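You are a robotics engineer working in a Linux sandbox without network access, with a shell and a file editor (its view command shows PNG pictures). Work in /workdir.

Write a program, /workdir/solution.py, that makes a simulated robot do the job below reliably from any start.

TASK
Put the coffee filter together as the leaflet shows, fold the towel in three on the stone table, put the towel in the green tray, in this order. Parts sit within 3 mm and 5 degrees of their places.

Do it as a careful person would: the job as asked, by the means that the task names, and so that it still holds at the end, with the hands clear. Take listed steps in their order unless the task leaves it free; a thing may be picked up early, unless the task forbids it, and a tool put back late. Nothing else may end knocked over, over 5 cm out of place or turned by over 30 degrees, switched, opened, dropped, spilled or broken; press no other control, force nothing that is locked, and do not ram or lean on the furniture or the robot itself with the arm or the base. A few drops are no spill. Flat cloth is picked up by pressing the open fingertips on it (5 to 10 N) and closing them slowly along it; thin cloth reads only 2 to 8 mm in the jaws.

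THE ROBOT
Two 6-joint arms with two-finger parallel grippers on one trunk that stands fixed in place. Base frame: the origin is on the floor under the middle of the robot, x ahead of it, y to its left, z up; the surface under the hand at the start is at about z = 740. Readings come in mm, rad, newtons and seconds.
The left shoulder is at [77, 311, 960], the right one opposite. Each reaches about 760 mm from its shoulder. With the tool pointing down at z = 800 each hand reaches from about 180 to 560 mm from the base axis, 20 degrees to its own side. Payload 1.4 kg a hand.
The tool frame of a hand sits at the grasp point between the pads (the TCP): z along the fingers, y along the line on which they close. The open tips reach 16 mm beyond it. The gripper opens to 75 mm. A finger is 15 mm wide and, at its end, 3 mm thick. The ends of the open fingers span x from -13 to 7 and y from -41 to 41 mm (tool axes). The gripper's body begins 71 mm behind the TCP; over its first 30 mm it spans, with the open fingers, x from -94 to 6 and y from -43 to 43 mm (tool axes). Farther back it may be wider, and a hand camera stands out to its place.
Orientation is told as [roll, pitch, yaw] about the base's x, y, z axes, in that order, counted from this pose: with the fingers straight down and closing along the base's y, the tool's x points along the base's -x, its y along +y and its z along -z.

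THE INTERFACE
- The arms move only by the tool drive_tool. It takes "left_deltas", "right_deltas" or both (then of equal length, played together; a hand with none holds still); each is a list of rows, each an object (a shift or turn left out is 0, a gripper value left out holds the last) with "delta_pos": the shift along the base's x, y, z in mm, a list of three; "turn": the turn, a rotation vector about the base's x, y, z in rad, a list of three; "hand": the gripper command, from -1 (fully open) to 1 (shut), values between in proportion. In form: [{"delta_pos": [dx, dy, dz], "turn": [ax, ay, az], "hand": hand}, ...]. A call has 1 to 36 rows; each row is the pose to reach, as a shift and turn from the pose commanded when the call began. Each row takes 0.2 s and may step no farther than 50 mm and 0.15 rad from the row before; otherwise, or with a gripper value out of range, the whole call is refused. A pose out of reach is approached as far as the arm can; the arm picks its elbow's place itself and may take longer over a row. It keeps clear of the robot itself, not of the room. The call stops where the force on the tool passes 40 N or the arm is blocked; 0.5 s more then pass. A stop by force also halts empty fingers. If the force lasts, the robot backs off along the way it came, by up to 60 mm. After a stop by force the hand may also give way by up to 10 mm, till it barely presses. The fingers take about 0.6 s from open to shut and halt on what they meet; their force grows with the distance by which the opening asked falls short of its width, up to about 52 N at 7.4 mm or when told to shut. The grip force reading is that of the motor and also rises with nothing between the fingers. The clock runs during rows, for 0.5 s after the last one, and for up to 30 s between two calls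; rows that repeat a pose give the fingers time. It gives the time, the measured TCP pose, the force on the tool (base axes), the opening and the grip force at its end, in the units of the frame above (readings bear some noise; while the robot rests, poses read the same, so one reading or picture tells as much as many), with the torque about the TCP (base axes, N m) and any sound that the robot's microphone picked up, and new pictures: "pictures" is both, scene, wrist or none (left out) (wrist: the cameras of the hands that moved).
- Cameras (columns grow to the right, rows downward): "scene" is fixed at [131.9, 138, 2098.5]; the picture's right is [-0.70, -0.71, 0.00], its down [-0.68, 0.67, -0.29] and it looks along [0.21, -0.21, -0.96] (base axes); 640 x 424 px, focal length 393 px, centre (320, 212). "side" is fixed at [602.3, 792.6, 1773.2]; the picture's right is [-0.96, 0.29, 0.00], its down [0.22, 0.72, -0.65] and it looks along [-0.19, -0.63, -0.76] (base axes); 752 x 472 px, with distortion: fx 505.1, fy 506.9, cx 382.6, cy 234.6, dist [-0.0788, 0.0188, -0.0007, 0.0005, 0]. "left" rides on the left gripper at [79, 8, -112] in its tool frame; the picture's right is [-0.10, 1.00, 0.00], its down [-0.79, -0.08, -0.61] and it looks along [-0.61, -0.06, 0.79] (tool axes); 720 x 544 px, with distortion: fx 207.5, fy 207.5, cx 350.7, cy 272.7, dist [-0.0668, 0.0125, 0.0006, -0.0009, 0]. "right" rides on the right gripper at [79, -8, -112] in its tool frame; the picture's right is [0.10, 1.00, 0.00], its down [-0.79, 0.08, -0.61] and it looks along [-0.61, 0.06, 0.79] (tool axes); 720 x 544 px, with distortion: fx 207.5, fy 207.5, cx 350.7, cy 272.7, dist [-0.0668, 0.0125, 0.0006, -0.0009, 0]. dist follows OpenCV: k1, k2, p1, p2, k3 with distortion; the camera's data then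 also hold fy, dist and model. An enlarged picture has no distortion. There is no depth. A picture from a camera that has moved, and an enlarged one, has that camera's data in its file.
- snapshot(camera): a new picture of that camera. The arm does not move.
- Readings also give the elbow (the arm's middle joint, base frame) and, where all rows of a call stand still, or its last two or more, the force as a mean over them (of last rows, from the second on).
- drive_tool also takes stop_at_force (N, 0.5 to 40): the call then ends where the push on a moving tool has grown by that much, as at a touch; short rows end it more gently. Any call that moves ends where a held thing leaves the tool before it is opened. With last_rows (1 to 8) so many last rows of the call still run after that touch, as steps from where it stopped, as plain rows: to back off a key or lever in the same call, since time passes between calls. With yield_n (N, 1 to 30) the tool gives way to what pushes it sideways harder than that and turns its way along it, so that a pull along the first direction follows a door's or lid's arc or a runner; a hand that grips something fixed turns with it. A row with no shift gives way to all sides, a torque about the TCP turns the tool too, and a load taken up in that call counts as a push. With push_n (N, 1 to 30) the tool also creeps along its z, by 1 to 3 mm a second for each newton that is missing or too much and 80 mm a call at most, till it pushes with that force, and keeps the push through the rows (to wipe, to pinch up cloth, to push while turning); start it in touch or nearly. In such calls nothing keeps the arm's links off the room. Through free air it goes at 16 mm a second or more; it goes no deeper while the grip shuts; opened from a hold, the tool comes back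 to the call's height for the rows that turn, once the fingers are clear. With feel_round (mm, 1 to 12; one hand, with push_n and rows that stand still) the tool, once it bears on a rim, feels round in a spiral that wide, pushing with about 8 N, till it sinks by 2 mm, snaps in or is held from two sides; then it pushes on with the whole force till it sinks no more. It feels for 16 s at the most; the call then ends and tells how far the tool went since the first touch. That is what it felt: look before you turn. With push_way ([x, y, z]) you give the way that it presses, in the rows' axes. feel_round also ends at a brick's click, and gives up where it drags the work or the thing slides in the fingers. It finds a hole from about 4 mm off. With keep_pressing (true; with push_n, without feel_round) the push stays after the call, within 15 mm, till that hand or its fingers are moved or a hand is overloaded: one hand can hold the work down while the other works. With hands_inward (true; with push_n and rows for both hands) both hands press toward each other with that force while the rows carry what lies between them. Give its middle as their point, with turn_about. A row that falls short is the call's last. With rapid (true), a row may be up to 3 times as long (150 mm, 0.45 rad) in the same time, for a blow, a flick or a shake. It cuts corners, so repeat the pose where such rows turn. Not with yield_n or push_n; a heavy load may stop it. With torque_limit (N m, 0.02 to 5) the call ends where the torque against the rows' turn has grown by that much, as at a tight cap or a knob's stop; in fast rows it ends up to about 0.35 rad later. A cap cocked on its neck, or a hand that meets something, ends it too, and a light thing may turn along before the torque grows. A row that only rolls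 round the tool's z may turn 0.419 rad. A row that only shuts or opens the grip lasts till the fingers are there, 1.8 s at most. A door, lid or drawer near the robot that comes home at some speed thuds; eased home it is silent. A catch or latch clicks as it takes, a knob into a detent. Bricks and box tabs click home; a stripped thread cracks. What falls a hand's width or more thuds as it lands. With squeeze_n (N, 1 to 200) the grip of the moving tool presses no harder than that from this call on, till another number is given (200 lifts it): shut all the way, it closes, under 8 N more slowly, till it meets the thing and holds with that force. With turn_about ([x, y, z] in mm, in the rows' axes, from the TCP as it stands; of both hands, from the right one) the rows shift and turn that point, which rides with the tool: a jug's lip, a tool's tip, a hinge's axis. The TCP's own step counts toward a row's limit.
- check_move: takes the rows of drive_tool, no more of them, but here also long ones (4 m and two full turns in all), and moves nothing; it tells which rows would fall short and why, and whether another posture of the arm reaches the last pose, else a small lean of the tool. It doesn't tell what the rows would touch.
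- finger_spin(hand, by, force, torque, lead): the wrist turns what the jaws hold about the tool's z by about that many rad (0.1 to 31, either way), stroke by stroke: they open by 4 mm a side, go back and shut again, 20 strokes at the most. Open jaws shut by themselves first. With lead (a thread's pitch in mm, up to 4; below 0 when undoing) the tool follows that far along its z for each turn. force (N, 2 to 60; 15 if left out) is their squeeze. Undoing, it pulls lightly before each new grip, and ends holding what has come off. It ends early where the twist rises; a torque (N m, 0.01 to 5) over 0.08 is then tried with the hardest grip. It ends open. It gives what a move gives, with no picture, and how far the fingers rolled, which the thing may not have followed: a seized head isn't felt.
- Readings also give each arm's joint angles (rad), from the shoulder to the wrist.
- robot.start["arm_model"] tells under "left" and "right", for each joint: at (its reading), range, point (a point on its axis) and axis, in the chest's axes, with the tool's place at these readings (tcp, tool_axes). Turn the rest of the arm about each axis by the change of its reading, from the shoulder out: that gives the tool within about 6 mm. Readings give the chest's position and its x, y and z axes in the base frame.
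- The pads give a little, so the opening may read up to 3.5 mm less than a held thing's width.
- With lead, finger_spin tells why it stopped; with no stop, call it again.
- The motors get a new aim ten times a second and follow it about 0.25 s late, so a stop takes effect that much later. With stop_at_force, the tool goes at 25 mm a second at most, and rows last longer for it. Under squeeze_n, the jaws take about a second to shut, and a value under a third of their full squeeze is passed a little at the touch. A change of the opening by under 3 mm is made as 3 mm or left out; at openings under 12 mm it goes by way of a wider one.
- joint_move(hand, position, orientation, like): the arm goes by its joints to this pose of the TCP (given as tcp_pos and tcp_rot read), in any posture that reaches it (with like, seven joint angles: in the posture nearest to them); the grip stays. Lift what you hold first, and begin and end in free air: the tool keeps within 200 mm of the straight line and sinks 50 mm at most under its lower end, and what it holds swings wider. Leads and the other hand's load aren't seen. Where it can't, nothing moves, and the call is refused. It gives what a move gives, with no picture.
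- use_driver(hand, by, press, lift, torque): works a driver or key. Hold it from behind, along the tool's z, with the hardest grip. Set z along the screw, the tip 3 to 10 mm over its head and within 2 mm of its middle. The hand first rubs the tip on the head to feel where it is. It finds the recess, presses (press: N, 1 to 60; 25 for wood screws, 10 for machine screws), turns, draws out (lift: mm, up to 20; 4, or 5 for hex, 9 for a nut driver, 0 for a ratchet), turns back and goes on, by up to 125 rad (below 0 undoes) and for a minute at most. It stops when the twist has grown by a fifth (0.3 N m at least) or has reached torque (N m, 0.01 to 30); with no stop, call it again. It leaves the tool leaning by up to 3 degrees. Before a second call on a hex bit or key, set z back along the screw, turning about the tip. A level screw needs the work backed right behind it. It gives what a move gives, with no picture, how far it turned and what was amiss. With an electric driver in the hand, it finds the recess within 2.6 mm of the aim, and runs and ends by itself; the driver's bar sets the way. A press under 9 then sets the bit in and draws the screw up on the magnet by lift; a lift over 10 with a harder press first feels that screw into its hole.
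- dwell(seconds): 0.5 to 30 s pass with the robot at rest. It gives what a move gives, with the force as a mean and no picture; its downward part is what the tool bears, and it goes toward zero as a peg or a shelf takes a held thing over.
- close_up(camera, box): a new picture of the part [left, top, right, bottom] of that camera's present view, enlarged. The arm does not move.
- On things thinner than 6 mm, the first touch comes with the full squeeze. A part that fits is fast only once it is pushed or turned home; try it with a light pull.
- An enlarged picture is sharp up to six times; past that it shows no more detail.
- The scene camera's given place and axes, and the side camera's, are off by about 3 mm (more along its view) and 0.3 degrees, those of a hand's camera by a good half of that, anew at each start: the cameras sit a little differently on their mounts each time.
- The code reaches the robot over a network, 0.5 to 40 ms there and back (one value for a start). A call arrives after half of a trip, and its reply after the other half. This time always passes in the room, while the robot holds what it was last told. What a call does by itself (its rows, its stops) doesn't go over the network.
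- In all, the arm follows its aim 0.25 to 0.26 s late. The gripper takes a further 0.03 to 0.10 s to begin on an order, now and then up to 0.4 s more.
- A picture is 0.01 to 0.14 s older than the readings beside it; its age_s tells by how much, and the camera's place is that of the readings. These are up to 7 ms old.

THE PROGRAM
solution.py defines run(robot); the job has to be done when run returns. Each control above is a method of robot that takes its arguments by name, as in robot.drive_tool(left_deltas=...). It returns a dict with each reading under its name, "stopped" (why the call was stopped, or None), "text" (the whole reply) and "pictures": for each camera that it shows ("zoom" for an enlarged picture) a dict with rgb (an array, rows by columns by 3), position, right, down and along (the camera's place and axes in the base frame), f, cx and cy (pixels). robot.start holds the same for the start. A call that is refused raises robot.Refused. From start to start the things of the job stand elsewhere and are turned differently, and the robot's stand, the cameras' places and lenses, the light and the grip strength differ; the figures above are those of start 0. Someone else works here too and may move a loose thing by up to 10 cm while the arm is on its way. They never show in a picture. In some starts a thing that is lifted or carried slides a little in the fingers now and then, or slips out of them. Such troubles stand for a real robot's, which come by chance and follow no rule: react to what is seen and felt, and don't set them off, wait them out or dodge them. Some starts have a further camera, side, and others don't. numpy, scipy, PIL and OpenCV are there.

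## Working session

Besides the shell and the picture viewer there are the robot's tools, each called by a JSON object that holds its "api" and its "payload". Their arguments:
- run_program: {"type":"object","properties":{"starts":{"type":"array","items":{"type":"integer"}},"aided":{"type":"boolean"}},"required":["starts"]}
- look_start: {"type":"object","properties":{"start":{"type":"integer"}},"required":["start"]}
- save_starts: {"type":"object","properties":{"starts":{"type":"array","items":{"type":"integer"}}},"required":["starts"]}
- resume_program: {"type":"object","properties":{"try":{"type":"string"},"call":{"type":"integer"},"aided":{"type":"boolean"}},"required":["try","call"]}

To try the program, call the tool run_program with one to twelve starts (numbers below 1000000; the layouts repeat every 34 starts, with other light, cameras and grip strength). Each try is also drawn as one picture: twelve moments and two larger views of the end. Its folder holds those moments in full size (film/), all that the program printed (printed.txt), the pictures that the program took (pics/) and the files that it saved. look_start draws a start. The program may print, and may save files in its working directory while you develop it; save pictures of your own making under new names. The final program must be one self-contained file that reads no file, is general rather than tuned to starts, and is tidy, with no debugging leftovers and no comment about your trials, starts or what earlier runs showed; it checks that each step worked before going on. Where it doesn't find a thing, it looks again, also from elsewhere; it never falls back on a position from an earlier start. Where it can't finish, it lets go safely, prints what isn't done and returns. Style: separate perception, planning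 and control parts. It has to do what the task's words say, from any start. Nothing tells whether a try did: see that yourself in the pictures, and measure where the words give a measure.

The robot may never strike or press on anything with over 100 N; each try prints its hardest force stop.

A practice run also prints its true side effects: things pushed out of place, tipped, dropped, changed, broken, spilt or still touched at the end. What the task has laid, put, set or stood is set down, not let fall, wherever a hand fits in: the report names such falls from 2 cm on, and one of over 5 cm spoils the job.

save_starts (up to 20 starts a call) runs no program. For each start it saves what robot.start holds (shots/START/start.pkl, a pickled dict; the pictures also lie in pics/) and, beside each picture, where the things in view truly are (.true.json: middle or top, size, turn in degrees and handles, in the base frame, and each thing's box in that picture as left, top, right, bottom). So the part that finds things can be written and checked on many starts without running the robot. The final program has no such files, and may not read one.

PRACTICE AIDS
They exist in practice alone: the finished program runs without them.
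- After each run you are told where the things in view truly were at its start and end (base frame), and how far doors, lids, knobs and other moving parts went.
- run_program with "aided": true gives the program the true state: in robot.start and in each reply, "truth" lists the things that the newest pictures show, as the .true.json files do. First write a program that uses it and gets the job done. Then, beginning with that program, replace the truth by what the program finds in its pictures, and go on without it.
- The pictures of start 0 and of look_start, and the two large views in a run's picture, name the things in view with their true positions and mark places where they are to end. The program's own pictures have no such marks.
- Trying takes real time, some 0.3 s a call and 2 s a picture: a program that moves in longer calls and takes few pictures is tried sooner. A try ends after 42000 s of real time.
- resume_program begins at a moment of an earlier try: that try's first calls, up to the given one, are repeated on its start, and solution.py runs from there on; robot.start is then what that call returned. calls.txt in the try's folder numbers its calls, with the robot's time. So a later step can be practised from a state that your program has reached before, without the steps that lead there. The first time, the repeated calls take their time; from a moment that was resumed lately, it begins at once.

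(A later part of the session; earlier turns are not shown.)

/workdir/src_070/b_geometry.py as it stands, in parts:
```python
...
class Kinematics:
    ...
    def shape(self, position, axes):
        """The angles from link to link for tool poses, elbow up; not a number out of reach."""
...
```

View /workdir/dev/m.png

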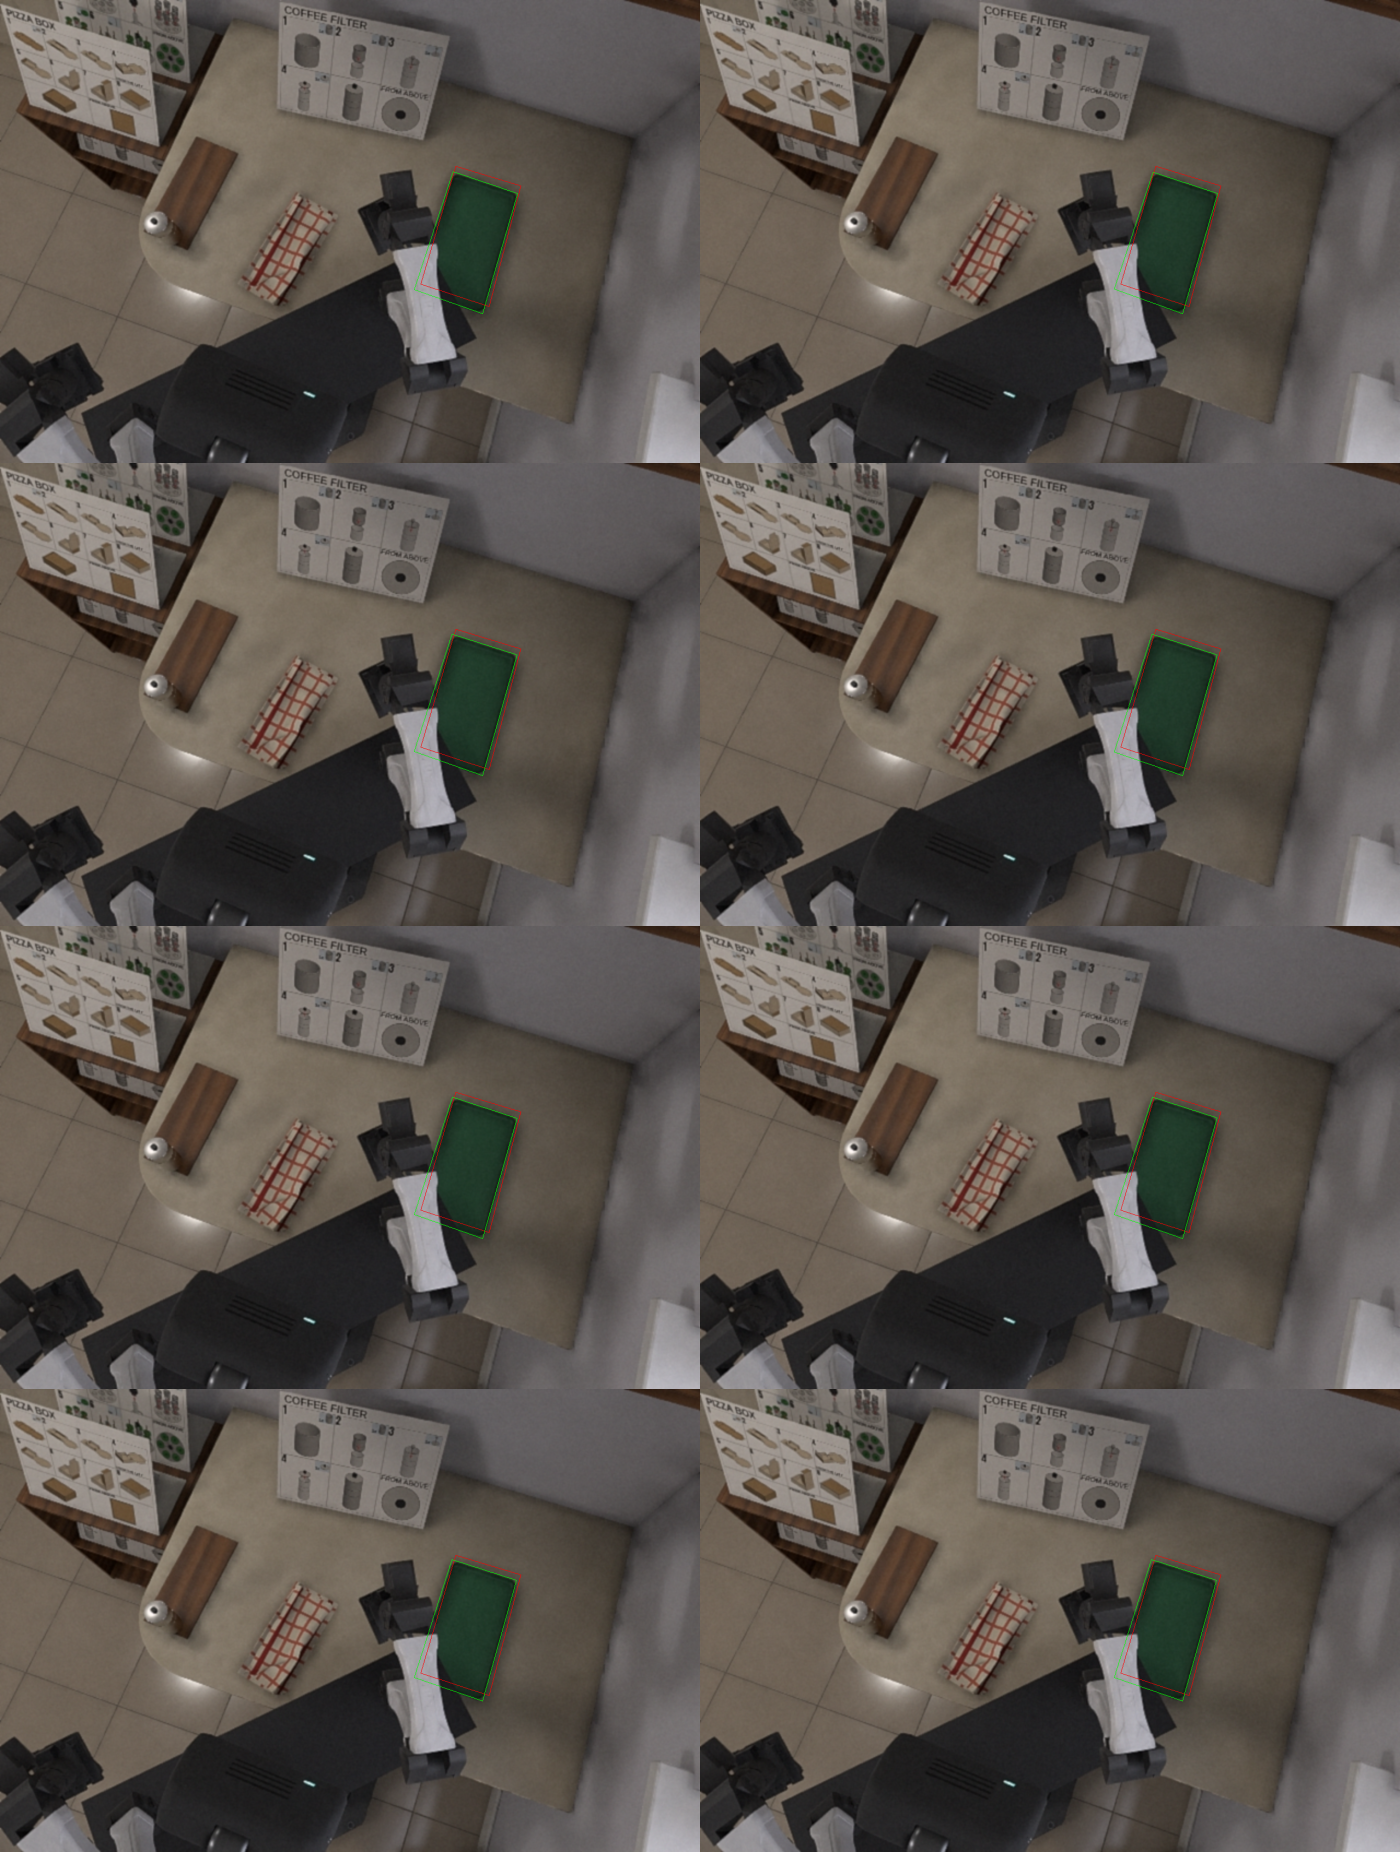

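```bash
cd /workdir/dev; cat > mont.py <<'E'
import sys,cv2,numpy as np,glob
d,cols,W=sys.argv[1],int(sys.argv[2]),int(sys.argv[3])
ims=[]
for n in sys.argv[4:]:
    f=sorted(glob.glob(f'/workdir/runs/{d}/pics/{n}*.png') or glob.glob(f'/workdir/runs/{d}/{n}*.png'))[0]
    im=cv2.imread(f); s=W/im.shape[1]; im=cv2.resize(im,None,fx=s,fy=s,interpolation=cv2.INTER_AREA)
    cv2.putText(im,f.split('/')[-1],(5,18),0,0.6,(0,255,255),1); ims.append(im)
H=max(i.shape[0] for i in ims)
ims=[cv2.copyMakeBorder(i,0,H-i.shape[0],0,W-i.shape[1],0) for i in ims]
while len(ims)%cols: ims.append(np.zeros_like(ims[0]))
cv2.imwrite('/workdir/dev/m.png',np.vstack([np.hstack(ims[i:i+cols]) for i in range(0,len(ims),cols)]))
E
ls ../runs/070_start252/pics/*.png | wc -l; ls ../runs/070_start252/pics/*_scene.png | xargs -n1 basename | tr '\n' ' '; python3 mont.py 070_start252 2 700 003 066 070 073
```

```text
250
000_scene.png 003_scene.png 1041_scene.png 1042_scene.png 1092_scene.png 1093_scene.png 1150_scene.png 1151_scene.png 1204_scene.png 1205_scene.png 1261_scene.png 1262_scene.png 1310_scene.png 1311_scene.png 1313_scene.png 251_scene.png 448_scene.png 760_scene.png 816_scene.png 817_scene.png 872_scene.png 873_scene.png 924_scene.png 925_scene.png 980_scene.png 981_scene.png 
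```

View /workdir/dev/m.png

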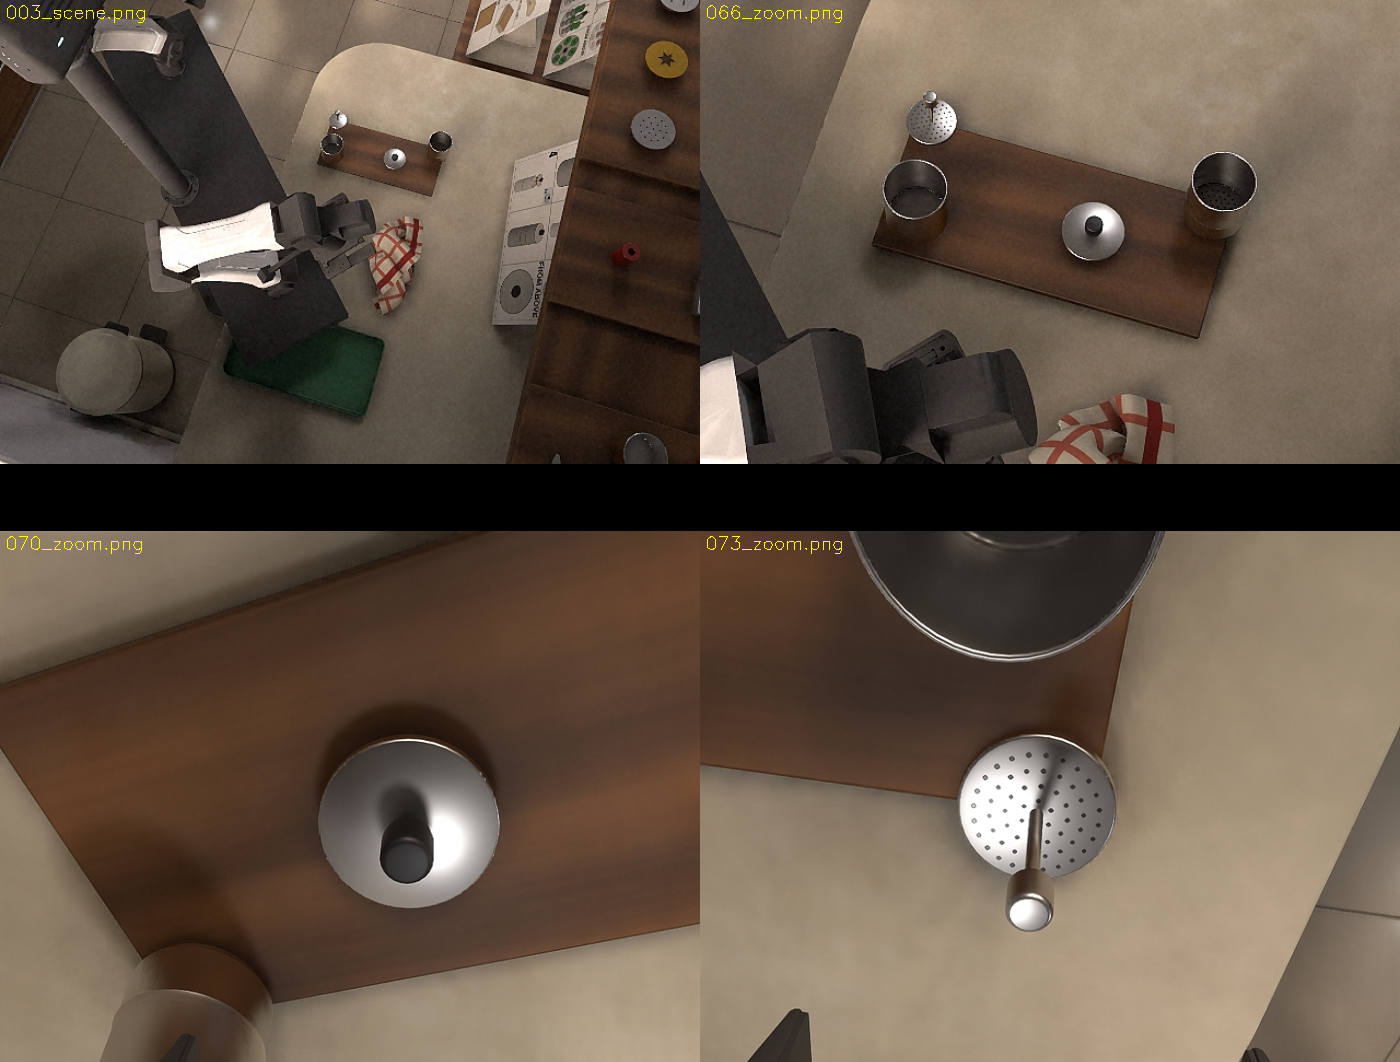

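```bash
cd /workdir; awk '/^#70[0-9] /,/^SHOVE/' runs/070_start252/log.txt | cut -c1-170 | head -70; cat src/m_towel_job.py
```

```text
#704 t=898/1101 r[9] [183.8, -331.6, 1038.1] F[-0.1, -1.1, -2.4] op 38.2 
#705 t=898/1102 l[1] [170.1, 325.3, 1033.3] F[0.0, 0.3, 0.9] op 75.1 
CHECKPOINT filter 705
LANE None
#708 t=904/1111 r[14] [338.2, -136.5, 772.5] F[-0.6, 0.3, 2.0] op 75.1 
#709 t=905/1113 r[1] [343.3, -141.1, 775.7] F[0.9, 1.4, -2.2] op 75.1 
#710 t=906/1114 r[1] [338.4, -142.0, 776.7] F[1.8, 0.8, -1.7] op 75.1 
#711 t=908/1116 r[10] [336.2, -142.8, 768.2] F[-0.5, -0.7, 1.6] op 75.1 {'push_n': 3.0, 'push_way': [0, 0, -1]}
#712 t=909/1117 r[2] [341.0, -137.8, 769.4] F[-1.0, -1.0, 1.7] op 75.1 
#714 t=911/1119 r[1] [341.4, -138.0, 769.7] F[0.5, -0.2, -0.6] op 75.1 
#716 t=913/1122 r[4] [361.9, -126.2, 771.9] F[-3.2, -2.2, 0.8] op 75.1 
#718 t=915/1124 r[1] [361.5, -124.8, 771.5] F[-2.1, -2.3, 2.1] op 75.1 
#720 t=918/1126 r[5] [374.7, -103.6, 771.1] F[-2.0, -2.0, 1.9] op 75.1 
#722 t=920/1129 r[5] [394.3, -90.9, 772.6] F[-3.6, -2.3, 0.9] op 75.1 
#724 t=922/1131 r[1] [394.5, -89.7, 771.9] F[-1.9, -1.1, 0.6] op 75.1 
#726 t=924/1133 r[1] [394.1, -89.4, 772.2] F[-0.2, -1.0, -0.6] op 75.1 
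#727 t=925/1135 r[5] [410.1, -71.9, 771.7] F[-2.8, -2.4, 1.4] op 75.1 
#729 t=927/1137 r[1] [408.5, -72.8, 772.0] F[2.7, 1.6, -1.6] op 75.1 
#731 t=929/1139 r[1] [411.2, -70.5, 774.1] F[-1.9, -1.0, 0.0] op 75.1 
#732 t=930/1140 r[5] [427.0, -55.0, 773.6] F[-3.5, -2.8, 0.6] op 75.1 
#734 t=932/1142 r[1] [427.5, -55.9, 773.6] F[-0.7, -0.7, -0.1] op 75.1 
#736 t=934/1144 r[1] [425.8, -56.2, 772.3] F[0.0, -0.4, 0.5] op 75.1 
#737 t=935/1146 r[5] [449.0, -36.3, 774.1] F[-4.2, -3.2, 0.7] op 75.1 
#739 t=937/1148 r[1] [449.6, -36.1, 775.5] F[-3.0, -2.2, 0.8] op 75.1 
#741 t=940/1150 r[4] [464.6, -20.0, 773.8] F[-3.6, -3.2, 1.3] op 75.1 
#743 t=942/1153 r[5] [482.8, -5.4, 776.9] F[-4.8, -3.2, 0.9] op 75.1 
#745 t=944/1155 r[1] [484.6, -4.9, 777.0] F[-3.6, -3.8, 0.2] op 75.1 
#747 t=946/1156 r[1] [479.7, -6.6, 772.5] F[0.9, 0.1, 0.2] op 75.1 
#748 t=947/1158 r[5] [505.0, 12.9, 779.0] F[-4.8, -3.8, 0.6] op 75.1 
#750 t=949/1160 r[1] [504.9, 12.7, 775.8] F[-5.8, -4.7, 1.5] op 75.1 
#752 t=951/1162 r[1] [505.5, 15.0, 776.7] F[-0.4, -0.2, 0.8] op 75.1 
#753 t=952/1163 r[4] [516.7, 28.6, 776.2] F[-6.0, -4.4, 0.6] op 75.1 
#755 t=954/1165 r[1] [515.3, 26.5, 772.3] F[4.0, 2.2, 0.1] op 75.1 
#757 t=956/1167 r[1] [518.5, 30.0, 777.0] F[-2.3, -1.9, 0.1] op 75.1 
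#758 t=957/1168 r[2] [511.0, 21.7, 785.5] F[6.6, 4.1, -0.8] op 75.1 
#759 t=961/1172 r[18] [510.8, 20.8, 962.3] F[4.8, 3.9, 1.4] op 75.1 
#760 t=964/1175 r[14] [185.0, -330.4, 1036.6] F[-0.5, 0.3, 1.2] op 75.1 
SHOVE #707-762 right [[332, -143], [514, 21]] tilt 0.30 ([426.0, -105.0], -135.0, [-118, -24], 873.0) -> ([426.0, -105.0], -135.0, [-125, -17], 873.0)


# ======================================================================== the job: the towel

class TowelJob:
    """Open the towel, fold it in three and lay it in the tray.

    The towel is opened by going from hold to hold. Hung from one hand, its lowest point is a corner;
    laid from two corners, it shows the others; laid from the corners of a short edge, it lies flat.
    """

    PATIENCE = 4500.0

    def __init__(self, bench):
        self.bench, self.rig = bench, bench.rig
        self.hands = ClothHands(bench)
        self.planner = TowelPlanner(bench.room, self.rig)
        self.span, self.ages = NARROW, dict.fromkeys(SIDES, 0)
        self.by_hem, self.folded, self.refusals = False, False, 0
        self.home = self.tray_rest = bench.slab("tray")
        self.errand, self.views_in_tray, self.board_home = None, [], None
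        self.tray_steps = self.thin_grips = self.wedged_grips = 0

    def make_room(self):
        """Push the board aside if it lies where both hands have to work."""
        if not self.planner.lane:
            self.board_home = self.bench.slab("board")
            self.shove_board(board_aside(self.bench.room))
            self.planner = TowelPlanner(self.bench.room, self.rig)
        if not self.planner.lane:
            raise Failure("there is no free place on the table that both hands reach")

    def return_tray(self):
        """Slide the tray home if the work has ended while it was away."""
        def is_at(place):
            return lies_at(self.bench.slab("tray"), place, TrayErrand.HOME_TOLERANCE)

        if is_at(self.home) or not self.errand and not is_at(self.tray_rest):
            return
        self.errand = TrayErrand(self.home, self.planner.lane, self.bench.table)
        for _ in range(5):
            towel = self.survey().box()
            if is_at(self.home):
                return
            self.slide_tray(self.errand.home, towel)
        raise Failure("the hand does not get it there")

    def return_board(self):
        if self.board_home and not self.shove_board(self.board_home):
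            raise Failure("the hands do not get it there")

    def run(self):
        self.make_room()
        troubles = 0
        while self.rig.time < self.PATIENCE:
            self.hands.open_empty()
            held = self.hands.holding()
            try:
                if (self.from_table, self.from_one_hand, self.from_both_hands)[len(held)]():
                    return
            except Failure:
                self.put_down()
                troubles += 1
                if troubles > 12:
                    raise
        self.put_down()
        raise Failure("the towel does not come to lie right")

    def plan_anew(self):
        planner = TowelPlanner(self.bench.room, self.rig)
        if planner.lane:
            self.planner = planner

    # ---- looking

    def off_limits(self, xy):
        room = self.bench.room
        return (room.table.distance(xy) > 40) | (room.board.distance(xy) < 4)

    def look(self, camera, middle, half):
        """The cloth round a place, in an enlarged picture."""
        view = self.rig.close_up(camera, at(middle + half * heading(np.arange(16) * np.pi / 8), TABLE_Z))
        arms = [arm for side, arm in self.rig.arms.items() if side != camera]
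        return Cloth(view, middle, half, self.bench.table_colours[camera], self.off_limits,
                     lambda xy: behind_robot(arms, view.position, xy))

    def overviews(self):
        """Pictures of the table: from the scene camera with the hands parked, then from each hand."""
        self.bench.park()
        view = self.rig.picture("scene")
        if self.bench.find_again(view) and not self.errand:
            self.plan_anew()
        self.planner.room = self.bench.room
        yield "scene", view
        for pose in self.bench.poses_beside():
            self.rig.move("right", *pose, step=46.0)
            yield "right", self.rig.picture("right")
            self.bench.park(["right"])
        for side in SIDES:
            self.go(self.planner.lookouts(side, self.planner.lane.point(-THIRD, 0)), 45.0, best_tilt=0.35)
            yield side, self.rig.picture(side)
            self.bench.park([side])

    def survey(self):
        """The whole towel, wherever it lies."""
        for camera, view in self.overviews():
            place = find_towel(view, self.bench.table.middle, self.bench.table_colours[camera], self.off_limits)
            cloth = place and self.look(camera, place[0], max(place[1], 110) + 65)
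            if cloth and (cloth.tips or self.folded and self.views_in_tray):
                return self.look_again(cloth) if camera == "scene" and not cloth.is_whole() else cloth
        raise Failure("the towel is not to be seen")

    def look_again(self, cloth):
        """A fuller view of a towel that an arm or a shelf hides in part from the scene camera."""
        side, middle = min(SIDES, key=lambda side: norm(self.hands.tip(side)[:2] - cloth.middle)), cloth.middle
        outward = self.rig.arms[side].sign * self.rig.arms[side].kinematics.bearing(middle) > 0.9
        self.go(self.planner.over_stand(side, (-0.7, -0.3) if outward else (1.4, 1.1, 0.8, 0.25)), best_tilt=0.35)
        views = [cloth, self.look("scene", middle, 260.0)]
        if self.folded and not views[-1].is_whole() and not any(view.is_whole() for view in self.views_in_tray):
            self.go(self.planner.lookouts(side, middle), 45.0, openings={side: FULL_OPENING}, best_tilt=0.35)
            views.append(self.look(side, middle, 230.0))
        self.bench.park()
        return max(views[::-1], key=lambda view: view.area * bool(view.tips))

    def hanging_length(self, side):
        """How far the towel hangs from one hand, as the other one sees it."""
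        other, tip = self.rig.arms[OTHER[side]], self.hands.tip(side)
        if other.sign * other.kinematics.bearing(tip) < -0.85:
            self.go(self.planner.over_stand(other.side, (-0.7, -0.4, 0.0)), best_tilt=0.35)
        self.rig.stand({other.side: [0.0]})
        view = self.rig.close_up(other.side, around(tip - [0, 0, 300], 190))
        length = hang_length(view, tip, self.bench.table_colours[other.side]) or TOWEL_LENGTH
        return float(np.clip(length - 20, 200, 430))

    def accepts(self, flaw):
        """Whether a flaw of so many mm will do. Each refusal makes the next verdict a little milder."""
        good = flaw < 14 + 6 * self.refusals
        self.refusals += not good
        return good

    def is_neat(self, cloth):
        """Whether the folded towel will do. A fresh fold must leave a margin for its way into the tray."""
        flaw = cloth.fold_flaw()
        return flaw < 32 and (self.tray_steps > 0 or self.accepts(flaw - 6))

    # ---- handling

    def go(self, choices, step=40.0, **options):
        """Follow the first of these ways that is clear."""
        self.hands.carry(self.planner.first_fit(choices, step), step, **options)

    def take(self, pinches):
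        """Pinch, trying a hand that misses once more; lets go of all if one stays empty."""
        held = self.hands.pinch(pinches)
        missed = {side: pinch.again() for side, pinch in pinches.items() if side not in held}
        if missed:
            self.hands.let_go(missed)
            held += self.hands.pinch(missed)
        for side, pinch in pinches.items():
            self.ages[side] = 0
            if side not in held:
                self.planner.missed.append(pinch.edge.point)
        if len(held) < len(pinches):
            self.hands.let_go(pinches)
        self.span, self.by_hem = NARROW, False
        return len(held) == len(pinches)

    def both_hold(self):
        return len(self.hands.holding()) == 2

    def put_down(self):
        """Lower what the hands still hold to the table and let go."""
        sides = self.hands.holding()
        if sides:
            middle = np.mean([self.hands.tip(side)[:2] for side in sides], axis=0)
            ways = ({side: [self.hands.stance(side) * [1, 1, 0, 1, 1]
                            + stance(share * (self.planner.lane.point(-130, 0) - middle), TABLE_Z + height, 0)]
                     for side in sides} for height in (25, 70, 140) for share in (1.0, 0.6, 0.3, 0.0))
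            way = next((way for way in ways if self.planner.fits(way, 40.0)), None)
            if way:
                self.hands.carry(way)
            self.hands.let_go(sides)

    def lift(self):
        """Lift the towel with both hands till it hangs; tells whether both still hold it."""
        stances = {side: self.hands.stance(side) for side in SIDES}
        self.go(self.planner.gathers(stances, TABLE_Z + hang_depth(self.span) + 25, max(self.span - 20, NARROW)))
        return self.both_hold()

    def stretch(self, step, most):
        """Draw the hanging towel taut; tells whether both hands still hold it."""
        planner, hands = self.planner, self.hands
        along, aside = planner.lane.local(hands.tip("left") / 2 + hands.tip("right") / 2)
        for span in np.arange(self.span, most, step):
            way = planner.abreast([(along, aside, TABLE_Z + hang_depth(self.span) + 25, span)])
            if not self.both_hold() or not planner.fits(way):
                break
            hands.carry(way)
            if hands.tension() > 3.2:
                break
        self.span = max(hands.span() - 5, NARROW)
        return self.both_hold()

    def lay(self):
        spans = np.arange(self.span - 18 * (self.span > SHORT_SPAN), NARROW - 1, -50)[:3]
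        self.go(itertools.chain(*map(self.planner.lays, spans)))
        self.ages = {side: 0 if self.span > TOWEL_LENGTH + 10 else age + 1 for side, age in self.ages.items()}
        return self.both_hold()

    def turn_back(self):
        """Turn the end that hangs from the hands back on to the towel and let go."""
        lane, hold, hands = self.planner.lane, self.planner.hold, self.hands
        end = -THIRD - Pinch.INSET - 12
        hands.carry({side: [hold(side, lane.point(along, lane.local(hands.tip(side))[1]), TABLE_Z + height, lane.angle)
                            for along, height in ((end - 65, 85), (end - 35, 42), (end, 12))] for side in SIDES}, 30.0)
        hands.smooth_out()

    def fold(self):
        """Lay the towel away from the robot and, if its near edge lies well, fold it; tells whether it has."""
        planner, hands = self.planner, self.hands
        self.go(planner.forward_lays(self.span), best_tilt=0.5)
        hem = self.both_hold() and planner.hem(self.look("scene", planner.lane.point(-130, 0), 240.0), -1)
        if hem and self.accepts(hem.flaw):
            hands.carry(planner.zigzag(hem, self.span), (40.0, 25.0, 25.0, 25.0, 20.0), best_tilt=0.5)
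            self.folded = self.both_hold()
            self.tray_steps = self.thin_grips = self.wedged_grips = 0
            hands.smooth_out()
        return self.folded

    # ---- the next step, by how the towel is held

    def from_table(self):
        """Go on with the towel as it lies; tells whether the job is done."""
        cloth, planner = self.survey(), self.planner
        in_tray = planner.room.tray.distance(cloth.points).max() < 8
        self.views_in_tray = self.views_in_tray + [cloth] if in_tray else []
        self.folded = self.folded and (in_tray or self.tray_steps < 7 and self.is_neat(cloth))
        if self.folded and not in_tray:
            return self.into_tray(cloth)
        self.folded = self.folded and self.is_neat(max(self.views_in_tray[::-1], key=Cloth.is_whole))
        if self.errand:
            refold = not self.folded and planner.room.tray.distance(cloth.middle) < 0
            goal = self.errand.outpost if refold else self.errand.home
            if not self.errand.has_arrived(planner.room.tray, goal):
                if self.errand.returns > 9 or not self.slide_tray(goal, cloth.box()):
                    raise Failure("the hand does not get the tray back")
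                return False
        if self.folded:
            return True
        if self.errand:
            self.errand, self.tray_rest = None, planner.room.tray
            self.plan_anew()
        hem = planner.hem(cloth, 1)
        pinches = planner.side_pinches(hem.corners, hem.frame.angle) if hem else {}
        if len(pinches) == 2:
            if self.take(pinches):
                self.span, self.by_hem = max(self.hands.span() - 4, NARROW), self.accepts(hem.flaw)
        elif self.take(pinches or dict([planner.first_pinch(cloth)])) and pinches:
            self.go([planner.hem_pull(*pinches.popitem())], 20.0)
            self.hands.let_go(self.hands.holding())
        return False

    def from_one_hand(self):
        """Let the towel hang, lay its lower end out and take that with the other hand."""
        planner, hands = self.planner, self.hands
        side, = hands.holding()
        other = OTHER[side]
        self.bench.park([other])
        if planner.tail_lines[side] is None:
            return self.put_down()
        first, last = planner.tail_lines[side]
        self.go(planner.hoists(side, hands.stance(side)))
        if not hands.holding([side]):
            return
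        length = self.hanging_length(side)
        keep = length > 340
        places = [(first, TABLE_Z + length + 25), (first + 0.3 * (last - first), TABLE_Z + length - 35),
                  (last, TABLE_Z + max(length - 235, 30)), (last, TABLE_Z + 30)]
        hands.carry(planner.through(side, places[:-1] if keep else places))
        if not keep:
            hands.let_go([side])
            self.bench.park([side])
        spot = first + 0.25 * (last - first)
        self.go(planner.lookouts(other, spot), 45.0, openings={other: FULL_OPENING}, best_tilt=0.35)
        cloth, hold = self.look(other, spot, 180.0), hands.stance(side) if keep else None
        pinch = cloth.tips and planner.pinch_at(other, cloth.tip(unit(first - last)), hold)
        if pinch:
            self.take({other: pinch})
            self.span = length - 60 if keep else NARROW
        elif keep:
            self.bench.park([other])
            hands.carry(planner.through(side, [(last, TABLE_Z + 30)]))
            hands.let_go([side])

    def from_both_hands(self):
        """Fold the towel if it hangs by a whole hem. Otherwise lay it out, for a better hold."""
        by_hem, self.by_hem = self.by_hem, False
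        if not self.lift() or not (self.stretch(14.0, TOWEL_WIDTH) if by_hem else self.stretch(24.0, 460.0)):
            return
        if by_hem and (self.fold() or not self.both_hold() or not self.lift()):
            return
        if self.lay():
            cloth = self.look("scene", self.planner.lane.point(-90, 0), 260.0)
            if self.span < SHORT_SPAN and self.planner.hem(cloth, 1):
                self.turn_back()
            elif self.span < SHORT_SPAN and not by_hem and cloth.breadth_toward(self.planner.lane.along) > 240:
                self.by_hem = True
            else:
                self.change_hold(cloth)

    def change_hold(self, cloth):
        """Let go with one hand and take a corner that lies free with it."""
        planner, hands = self.planner, self.hands
        self.go(planner.leans({side: hands.stance(side) for side in SIDES}))
        side, pinch = (planner.next_pinch(cloth, {side: hands.stance(side) for side in SIDES}, self.ages)
                       or (max(SIDES, key=self.ages.get), None))
        hands.let_go([side])
        corner = pinch and self.look(side, pinch.edge.point, 170.0).corner_near(pinch.edge.point)
        pinch = corner and planner.pinch_at(side, corner, hands.stance(OTHER[side]))
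        if pinch:
            self.take({side: pinch})

    def shove_board(self, goal):
        """Push the board, with the filter on it, to a place; tells whether it has got there."""
        bench = self.bench
        for strokes_left in range(10, -1, -1):
            bench.park()
            if not bench.find_again(self.rig.picture("scene")):
                bench.find_again(self.rig.picture("right"))
            board = bench.slab("board")
            turn = abs(wrap(board.angle - goal.angle, np.pi))
            astray = abs(goal.local(board.middle)[1]) > 15 or turn > 0.3
            stroke = strokes_left and astray and board_stroke(bench.room, self.rig.arms, goal)
            if not stroke:
                return norm(board.middle - goal.middle) < 45 and turn < 0.45
            self.hands.shove(*stroke)

    def slide_tray(self, goal, towel):
        """Take the tray to a place, or look for it if it stays behind; tells whether there is a way to that place."""
        outside_tray = self.planner.room.tray.distance(towel.middle) > 0
        move = self.errand.move(self.planner, goal, towel if outside_tray else None)
        if move and self.hands.slide(*move):
            self.bench.slabs["tray"] = np.r_[goal.middle, goal.angle]
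        elif move:
            self.bench.find_again(self.rig.picture("right"))
        return move is not None

    def into_tray(self, cloth):
        """Bring the tray up behind the folded towel or, once it is there, draw the towel in."""
        planner = self.planner
        tray, packet = planner.room.tray, planner.packet(cloth)
        if not self.errand:
            self.home = self.home if lies_at(tray, self.tray_rest, 25) else tray
            self.errand = TrayErrand(self.home, planner.lane, planner.room.table)
        self.tray_steps += 1
        dock = tray_dock(packet, planner.room)
        if not lies_at(tray, dock, 22) and tray.distance(packet.middle) > 0:
            self.folded = planner.room.tray_space(dock.outline()).min() > -9 and self.slide_tray(dock, packet)
            return
        pinches, ways = planner.draw_in(packet, planner.grip_inset(cloth, packet) + 12 * min(self.thin_grips, 2),
                                        6 * (self.wedged_grips % 2))
        if len(pinches) < 2:
            self.folded = False
        elif self.take(pinches):
            self.draw(ways)

    def draw(self, ways):
        """Lift the folded towel's corners and, if each grip has closed on all the layers, draw it along the ways."""
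        hands = self.hands
        hands.carry({side: way[:1] for side, way in ways.items()}, 12.0)
        openings = [arm.opening for arm in hands.arms.values()]
        thin, wedged = min(openings) < 2.35, max(openings) > 8
        if (thin or wedged) and self.thin_grips + self.wedged_grips < 3:
            self.thin_grips, self.wedged_grips = self.thin_grips + thin, self.wedged_grips + wedged
            hands.carry({side: [at_height(way[0], TABLE_Z + 14)] for side, way in ways.items()}, 12.0)
        else:
            hands.carry({side: way[1:] for side, way in ways.items()}, 20.0)
        hands.smooth_out(TRAY_FLOOR_Z + 2)
```

```bash
cd /workdir; cat src/fb_plan_towel.py
```

```text
# ======================================================================== planning: the towel

THIRD = TOWEL_LENGTH / 3
CORNER_HANG_Z, HEM_HANG_Z = TABLE_Z + 470, TABLE_Z + TOWEL_LENGTH + 5
NEAR, NARROW, SHORT_SPAN = -2 * THIRD, 195.0, TOWEL_WIDTH + 25
LEANS = (0, 0.5, 0.8)
OTHER = {"left": "right", "right": "left"}


def hang_depth(span):
    """How far the towel hangs from two corners held this far apart."""
    return TOWEL_LENGTH if span < SHORT_SPAN else TOWEL_LENGTH * TOWEL_WIDTH / (span + 45)


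class Pinch:
    """A pinch at the towel's outline.

    The inner finger lands on the cloth and stays there; the outer one lands beside the cloth, a little
    lower, and sweeps the edge up against it. A narrow tip is taken between both fingers.
    lean is the hand's roll high over the place, where its reach is shorter.
    """

    GAP, BITE, INSET = 8.0, 28.0, 16.0

    def __init__(self, edge, yaw, lean=0.0):
        self.edge, self.yaw, self.lean = edge, yaw, lean
        jaws = left_of(heading(yaw))
        if abs(edge.outward @ jaws) < 0.6:
            self.width, self.roll, self.sweep, self.xy = 62.0, 0.0, np.zeros(2), edge.point - 28 * edge.outward
        else:
            outer, thick = np.sign(edge.outward @ jaws), edge.layers > 1
            bite = self.BITE if edge.flat else 42.0 if thick else 40.0
            self.width, self.roll = self.GAP + bite, -outer * (0.22 if thick else 0.06)
            self.sweep = -outer * jaws * self.width / 2 * (edge.flat or thick)
            self.xy = edge.point - outer * jaws * (bite - self.GAP) / 2
            if edge.flat:
                self.xy = self.xy - edge.body * (STRIPE_INSET - self.INSET)

    def shifted(self, way):
        other = copy.copy(self)
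        other.xy = self.xy + way
        return other

    def again(self):
        """The pinch for another try: farther into flat cloth, else as for an edge of several layers."""
        if self.edge.flat:
            return self.shifted(-6 * self.edge.outward)
        other = Pinch(Edge(self.edge.point, self.edge.outward, layers=2), self.yaw, self.lean)
        return other.shifted(self.xy - other.xy)

    def at(self, z):
        return stance(self.xy, z, self.yaw, self.roll)

    def way(self):
        over = stance(self.xy, TRAVEL_Z, self.yaw, self.lean or self.roll)
        return [over, self.at(TABLE_Z + 45), self.at(TABLE_Z + 8)]


class TowelPlanner:
    """Chooses where to take the towel, and its ways over the lane between the tray and the board."""

    def __init__(self, room, rig):
        self.room, self.rig, self.arms = room, rig, rig.arms
        self.missed = []
        self.lane = self.find_lane()
        self.tail_lines = {side: self.lane and self.tail_line(side) for side in SIDES}

    def fits(self, ways, step=np.inf, gap=-np.inf):
        route = Route(self.room, self.arms, ways, step)
        return route.lack <= 0 and route.arm_gap > gap and (
            step == np.inf or route.arm_gap > 100 or self.rig.is_clear(route.paths()))

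    def hold(self, side, xy, z, yaw, roll=0.0):
        """The stance of a hand that carries cloth. Far to the side of its shoulder it leans, to reach farther."""
        aside = (xy - self.arms[side].kinematics.base) @ left_of(heading(yaw))
        lean = np.clip((aside - np.clip(aside, -330, 330)) / 150, -1, 1) * np.interp(z - TABLE_Z, (0, 1, 400), LEANS)
        return stance(xy, z, yaw, max(lean, roll, key=abs))

    def abreast(self, places, lane=None):
        """Ways of both hands side by side through places (along, aside, z, span)."""
        lane = lane or self.lane
        return {side: [self.hold(side, lane.point(along, aside + arm.sign * span / 2), z, lane.angle)
                       for along, aside, z, span in places] for side, arm in self.arms.items()}

    def through(self, side, places):
        """A way of one hand through places (xy, z), facing away from its shoulder."""
        return {side: [stance(xy, z, self.arms[side].kinematics.bearing(xy)) for xy, z in places]}

    def first_fit(self, choices, step):
        """The first of these ways that fits, or else the roomiest if it keeps half of the margin."""
        misfits = []
        for ways in choices:
            if self.fits(ways, step):
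                return ways
            misfits.append(ways)
        lacks = [Route(self.room, self.arms, ways, step).lack for ways in misfits]
        if min(lacks, default=np.inf) > Route.MARGIN / 2:
            raise Failure("the hands have no room to lay the towel")
        return misfits[np.argmin(lacks)]

    def straight_lanes(self):
        """Strips between the tray and the board, each with its worth."""
        table, tray, board = self.room.table, self.room.tray, self.room.board
        along = np.arange(-2 * THIRD - 20, 21, 20.0)
        for far, aside, turn in itertools.product(range(45, 130, 20), range(-150, 151, 10), (0, -0.08, 0.08)):
            lane = Rect(table.point(far, aside), table.angle + turn, 0, 0)
            points = lane.point(along, 0 * along)
            width = 2 * min(tray.distance(points).min() + 12, board.distance(points).min() - 12)
            if width > TOWEL_WIDTH + 20 and abs(lane.middle[1]) < 260:
                drawback = 0.25 * abs(lane.middle[1]) + 200 * abs(turn) + 0.3 * abs(far - 85)
                yield min(width, 400) - drawback - max(lane.middle[0] - 575, 0), lane

    def slanting_lanes(self):
        """The same for a robot that stands at a slant to the table: strips with room for the tray beyond them.

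        They go as near to the table's edge as the reach of the farther hand asks.
        """
        room, bases = self.room, np.array([arm.kinematics.base for arm in self.arms.values()])
        for angle, *middle in itertools.product(np.arange(0, 0.81, 0.1), range(440, 561, 20), range(-280, 1, 20)):
            lane = Rect(middle, angle, 0, 0)
            towel = Rect(lane.point(10 - THIRD, 0), angle, 2 * THIRD + 20, TOWEL_WIDTH).outline()
            dock = Rect(lane.point(25, -20), angle + np.pi / 2, *TRAY_SIZE).outline()
            space = min(2 * min(room.tray.distance(towel).min(), room.board.distance(towel).min()),
                        room.tray_space(dock).min() + 5, 10 - room.table.distance(towel).max())
            places = (-260, 0, HEM_HANG_Z + 15, 250), (-150, 0, TABLE_Z, TOWEL_WIDTH + 110)
            if space > -25 and self.fits(self.abreast(places, lane)):
                far, aside = np.linalg.norm(bases - middle, axis=1).max(), abs(lane.local(bases)[:, 1]).max()
                yield min(4 * space, space, 40) - 0.6 * far - 2 * max(aside - 600, 0), lane

    def find_lane(self):
        """The roomiest strip for the towel that both hands reach, or None. Its middle is where the far edge lies."""
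        places = (45, 0, HEM_HANG_Z, NARROW), (10, 0, TABLE_Z, NARROW + 40), (-2 * THIRD, 0, TABLE_Z + 1, NARROW)
        for lanes in (self.straight_lanes, self.slanting_lanes):
            for _, lane in sorted(lanes(), key=by_worth, reverse=True)[:150]:
                if self.fits(self.abreast(places, lane)):
                    return lane
        return None

    def pinches(self, side, edge, exact=False):
        """The pinches that this hand can make at an edge, the best first."""
        arm, found = self.arms[side], []
        bearing = arm.kinematics.bearing(edge.point)
        slants = {0: 0.0} if exact or edge.flat else {0: 0.0, 0.5: 0.5, -0.5: 0.5}
        if edge.flat and not exact:
            slants[0.5 * np.sign(edge.outward @ left_of(edge.body))] = 0.4
        if edge.breadth < 36 and not edge.flat:
            slants = {np.pi / 2: 0.0, np.pi / 2 + 0.4: 0.3, np.pi / 2 - 0.4: 0.3, 0: 0.6}
        for slant, flip in itertools.product(slants, (0, np.pi)):
            pinch = Pinch(edge, bearing + wrap(angle_of(edge.outward) - np.pi / 2 + slant + flip - bearing))
            fingers = pinch.xy + np.outer([-1, 1], left_of(heading(pinch.yaw))) * (pinch.width / 2 + 5)
            astride = np.ptp(np.sign(self.room.tray.distance(fingers))) > 0
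            if abs(pinch.yaw - bearing) < 2.0 and self.room.finger_space(fingers).min() > 5 and not astride:
                route = Route(self.room, self.arms, {side: [pinch.at(TABLE_Z)]}, np.inf)
                if route.lack <= 0:
                    if not self.fits({side: pinch.way()[:1]}):
                        pinch.lean = self.hold(side, pinch.xy, TRAVEL_Z, pinch.yaw)[4]
                    tilt = route.tilts[side][-1]
                    skid = 22 * max(tilt - 0.15, 0) * heading(pinch.yaw)
                    found.append((tilt + slants[slant] + 0.2 * abs(pinch.yaw - bearing), pinch.shifted(-skid)))
        return [pinch for _, pinch in sorted(found, key=by_worth)]

    def pinch_at(self, side, edge, other=None):
        """The best pinch at an edge, or None. With the other hand's stance, one from which both can lift."""
        for pinch in self.pinches(side, edge):
            if self.fits({side: pinch.way()}, 60.0, 30.0) and (other is None or any(
                    map(self.fits, self.gathers({side: pinch.at(TABLE_Z), OTHER[side]: other}, HEM_HANG_Z, 215)))):
                return pinch
        return None

    def first_pinch(self, cloth):
        """The hand and the pinch most likely to take the towel by one corner alone.

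        Where its outline is out of the fingers' way, as along the tray's rim, it is taken farther in.
        """
        def worth(choice):
            side, edge = choice
            striped = any(norm(corner.point - edge.point) < 40 for corner in cloth.corners)
            far = norm(edge.point - self.arms[side].kinematics.base)
            return (edge.flat + 0.4 * striped - edge.breadth / 40 + norm(edge.point - cloth.middle) / 150
                    - max(far - 520, 0) / 200 + 0.2 * (side == "left") - 3 * (self.tail_lines[side] is None)
                    - sum(norm(edge.point - point) < 30 for point in self.missed) - 3 * (edge in inner))

        inner = [Edge(tip.point + share * (cloth.middle - tip.point), tip.point - cloth.middle, 30.0)
                 for tip in cloth.tips for share in (0.1, 0.3, 0.6)]
        for side, edge in sorted(itertools.product(SIDES, cloth.tips + inner), key=worth, reverse=True):
            pinch = self.pinch_at(side, edge)
            if pinch:
                return side, pinch
        raise Failure("no hand can take the towel where it lies")

    def hem(self, cloth, sense):
        """A short edge that shows whole and points away from the robot (sense 1) or toward it (-1), or None."""
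        return next((hem for hem in cloth.hems
                     if sense * hem.frame.along @ self.lane.along > 0.8 and hem.overhang < 40), None)

    def side_pinches(self, edges, yaw):
        """The pinches that can be made together at the towel's left and right edges, with both hands facing one way."""
        pinches = {side: pinch for side, edge in edges.items() for pinch in self.pinches(side, edge, True)
                   if abs(wrap(pinch.yaw - yaw)) < 0.1}
        ways = {side: pinch.way() + [pinch.shifted(pinch.sweep).at(TABLE_Z)] for side, pinch in pinches.items()}
        return pinches if ways and self.fits(ways, 60.0) else {}

    def hem_pull(self, side, pinch):
        """The way on which one hand draws a hem by its corner to its place in the lane."""
        goal = self.lane.point(-20, self.arms[side].sign * (TOWEL_WIDTH / 2 - Pinch.BITE))
        return {side: [self.hold(side, goal, TABLE_Z + 14, self.lane.angle)]}

    def hoists(self, side, start):
        """Ways on which one hand lifts the towel till it hangs; they differ in how soon the hand turns straight."""
        bearing = self.arms[side].kinematics.bearing(start[:2])
        top = self.through(side, [(self.tail_lines[side][0], CORNER_HANG_Z)])[side]
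        for height, share, back in ((160, 0.0, 0), (160, 0.5, 0), (110, 0.6, 0), (110, 0.3, 60), (110, 0.3, 120)):
            yaw, z = start[3] + share * (bearing - start[3]), max(start[2], TABLE_Z + height)
            yield {side: [stance(start[:2] - back * heading(bearing), z, yaw, (1 - share) * start[4])] + top}

    def gathers(self, stances, z, span):
        """Ways from these stances up and round till the hands stand abreast; they differ in when the hands turn."""
        left, right = (stances[side] for side in SIDES)
        middle, apart = (left + right)[:2] / 2, (left - right)[:2]
        turn = wrap(self.lane.angle + np.pi / 2 - angle_of(apart))
        level = max(left[2], right[2], TABLE_Z + 170)
        shares = (0.0, 0.2, 0.4, 0.6, 0.8, 1.0)
        for aside, *timing in itertools.product((0, -40, 40), *[(1.0, 0.3, 3.0)] * 2):
            ways = {}
            for (side, start), power in zip(stances.items(), timing):
                spread = self.arms[side].sign * unit(apart) * np.clip(NARROW - norm(apart), 0, 30) / 2
                ways[side] = [np.r_[start[:2] + spread, max(start[2], TABLE_Z + 70), start[3:]]]
                for u in shares:
                    width = max(norm(apart) + u * u * (span - norm(apart)), min(norm(apart) + 30 + 150 * u, NARROW))
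                    half = heading(angle_of(apart) + u * turn) * width / 2
                    xy = middle + u * (self.lane.point(-90, aside) - middle) + self.arms[side].sign * half
                    yaw = start[3] + u ** power * (self.lane.angle - start[3])
                    ways[side].append(self.hold(side, xy, level + u * (z - level), yaw, (1 - u) * start[4]))
            yield ways

    def lays(self, span):
        """Ways that lay the towel toward the robot from two holds this far apart."""
        depth = hang_depth(span)
        nears = NEAR + np.arange(-25 * (span < SHORT_SPAN), 61, 28)
        for near, low, aside, far in itertools.product(nears, (40, 100),
                                                       (0, -30, 30, -60, -90, -120), (130, 90, 45, 0)):
            if self.room.table.distance(self.lane.point(near, aside + span / 2)) < 25:
                yield self.abreast([(far, aside, TABLE_Z + depth + 20, span),
                                    (near, aside, TABLE_Z + max(depth - 270, low), span)])

    def forward_lays(self, span):
        """Ways that lay the towel away from the robot by a short edge; first those that leave room for the tray."""
        def is_cramped(end):
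            packet = Rect(self.lane.point(end - 250, 0), self.lane.angle + np.pi / 2, TOWEL_WIDTH, THIRD)
            return self.room.tray_space(tray_dock(packet, self.room).outline()).min() < 17

        lays = [(near, near + length) for length in (360, 330, 300) for near in range(-300, -149, 20)]
        for near, end in sorted(lays, key=lambda lay: is_cramped(lay[1] + 15)):
            yield self.abreast([(near, 0, HEM_HANG_Z + 15, span), (end, 0, TABLE_Z + 110, span)])

    def zigzag(self, hem, span):
        """The ways that fold the towel back to its near hem and forward again, a third each time."""
        frame = Rect(hem.frame.middle, hem.frame.angle + np.pi, 0, 0)
        places = (THIRD + 10, 228), (-5, 105), (35, 85), (80, 42), (THIRD - Pinch.INSET, 12)
        return {side: [self.hold(side, frame.point(along, sign * span / 2), TABLE_Z + height, wrap(frame.angle))
                       for along, height in places] for side, sign in zip(SIDES, (1, -1))}

    def leans(self, stances):
        """Ways in which the hands keep their holds but lean and turn outward, to leave room between them."""
        for leans in itertools.product((0.45, 0.25, 0.0), (-0.45, -0.25, 0.0)):
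            yield {side: [self.hold(side, stances[side][:2], stances[side][2], self.lane.angle + lean, -lean)]
                   for side, lean in zip(SIDES, leans)}

    def lookouts(self, side, xy):
        """Places from which a free hand sees the table round a point."""
        arm = self.arms[side]
        for aside, back in ((40, 0), (80, 20), (120, 50), (160, 90), (200, 130)):
            spot = xy + arm.sign * aside * self.lane.across - back * heading(arm.kinematics.bearing(xy))
            yield self.through(side, [(spot, TRAVEL_Z)])

    def over_stand(self, side, swings):
        """Places over the robot's stand where a hand is swung outward by so much, or inward."""
        arm = self.arms[side]
        return (self.through(side, [(arm.kinematics.base + 135 * heading(arm.sign * swing), TABLE_Z + 280)])
                for swing in swings)

    def tail_line(self, side):
        """Where one hand can let the towel hang and where to it then draws it, away from the other hand; or None."""
        arm, lines = self.arms[side], []
        for along, aside, angle in itertools.product(range(-160, 41, 40), range(-150, 61, 30), np.arange(1.4, 3, 0.25)):
            first = self.lane.point(along, arm.sign * aside)
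            last = first + 285 * heading(self.lane.angle + arm.sign * angle)
            points = np.linspace(first, last, 7)
            space = min(self.room.floor_space(points[:5]).min() + 20, self.room.post_space(points).min() - 50,
                        -self.room.table.distance(last) - 10)
            reach = max(norm(first - self.arms[OTHER[side]].kinematics.base), norm(first - arm.kinematics.base) - 90)
            if space > 0:
                lines.append((2 * min(space, 100) - max(reach - 470, 0) - 20 * abs(angle - 2.1), first, last))
        for _, first, last in sorted(lines, key=by_worth, reverse=True)[:80]:
            way = self.through(side, [(first, CORNER_HANG_Z), (last, TABLE_Z + 250), (last, TABLE_Z + 30)])
            beside = self.through(side, [(last, TABLE_Z + 150)])
            lookouts = self.lookouts(OTHER[side], first + 0.25 * (last - first))
            if self.fits(way) and any(self.fits({**beside, **lookout}, gap=30) for lookout in list(lookouts)[:3]):
                return first, last
        return None

    def next_pinch(self, cloth, stances, ages):
        """With the towel laid out from both hands: the hand that is to take a new corner and its pinch, or None.

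        Best is a corner of the upper layer that shares a short edge with the one in the other hand.
        A hold that has come to nothing several times may be on several layers, and is given up.
        """
        def worth(choice):
            side, edge = choice
            way = stances[OTHER[side]][:2] - edge.point
            partners = unit(way) @ edge.outward < -0.85 and abs(norm(way) - TOWEL_WIDTH + 50) < 70
            return partners + edge.corner + 2 * uncovered[edge] + 0.1 * ages[side] + norm(way) / 800

        uncovered = {edge: cloth.uncovered(edge) for edge in cloth.corners
                     if min(norm(edge.point - hold[:2]) for hold in stances.values()) > 100}
        sides = [side for side in SIDES if ages[OTHER[side]] < max(3, ages[side] + 1)]
        for side, edge in sorted(itertools.product(sides, uncovered), key=worth, reverse=True):
            pinch = self.pinch_at(side, edge, stances[OTHER[side]])
            if pinch:
                return side, pinch
        return None

    def packet(self, cloth):
        """The rectangle of the folded towel, with its length pointing left and its width toward the robot."""
        box = cloth.box()
        return Rect(box.middle, self.lane.angle + np.pi / 2 + wrap(box.angle - self.lane.angle - np.pi / 2, np.pi),
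                    box.length, box.width)

    @staticmethod
    def grip_inset(cloth, packet):
        """How far in from the far side of the folded towel the fingers cover both the lower fold and the upper hem."""
        stripe = max(cloth.stripes, key=lambda stripe: stripe.length)
        hem = packet.width / 2 + packet.local(stripe.middle)[1] - STRIPE_INSET
        fold = 0 if hem > 6 else max(1.2 * (packet.width - THIRD - 2), 0)
        return max(fold + 15, hem + 9)

    def draw_in(self, packet, inset, inward):
        """The pinches at the far corners of the folded towel, and the ways that draw it over the rim into the tray.

        The bottom layer hangs on the fold that is held, and nothing leaves the ground by more than the rim needs.
        """
        tray = self.room.tray
        tray = Rect(tray.middle, packet.angle + wrap(tray.angle - packet.angle, np.pi), *TRAY_SIZE)
        edges = {side: Edge(packet.point(arm.sign * (packet.length / 2 - inward), inset - packet.width / 2),
                            arm.sign * packet.along, layers=3) for side, arm in self.arms.items()}
        pinches, ways = self.side_pinches(edges, packet.angle - np.pi / 2), {}
        for side, pinch in pinches.items():
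            first = pinch.xy + pinch.sweep + 8 * edges[side].outward
            last = tray.point(packet.local(first)[0], packet.local(edges[side].point)[1] - 4)
            ways[side] = [self.hold(side, first + u * (last - first), TABLE_Z + height, pinch.yaw, (1 - u) * pinch.roll)
                          for u, height in ((0.04, 40), (0.25, 54), (0.75, 48), (1.0, 16))]
        return pinches, ways
```

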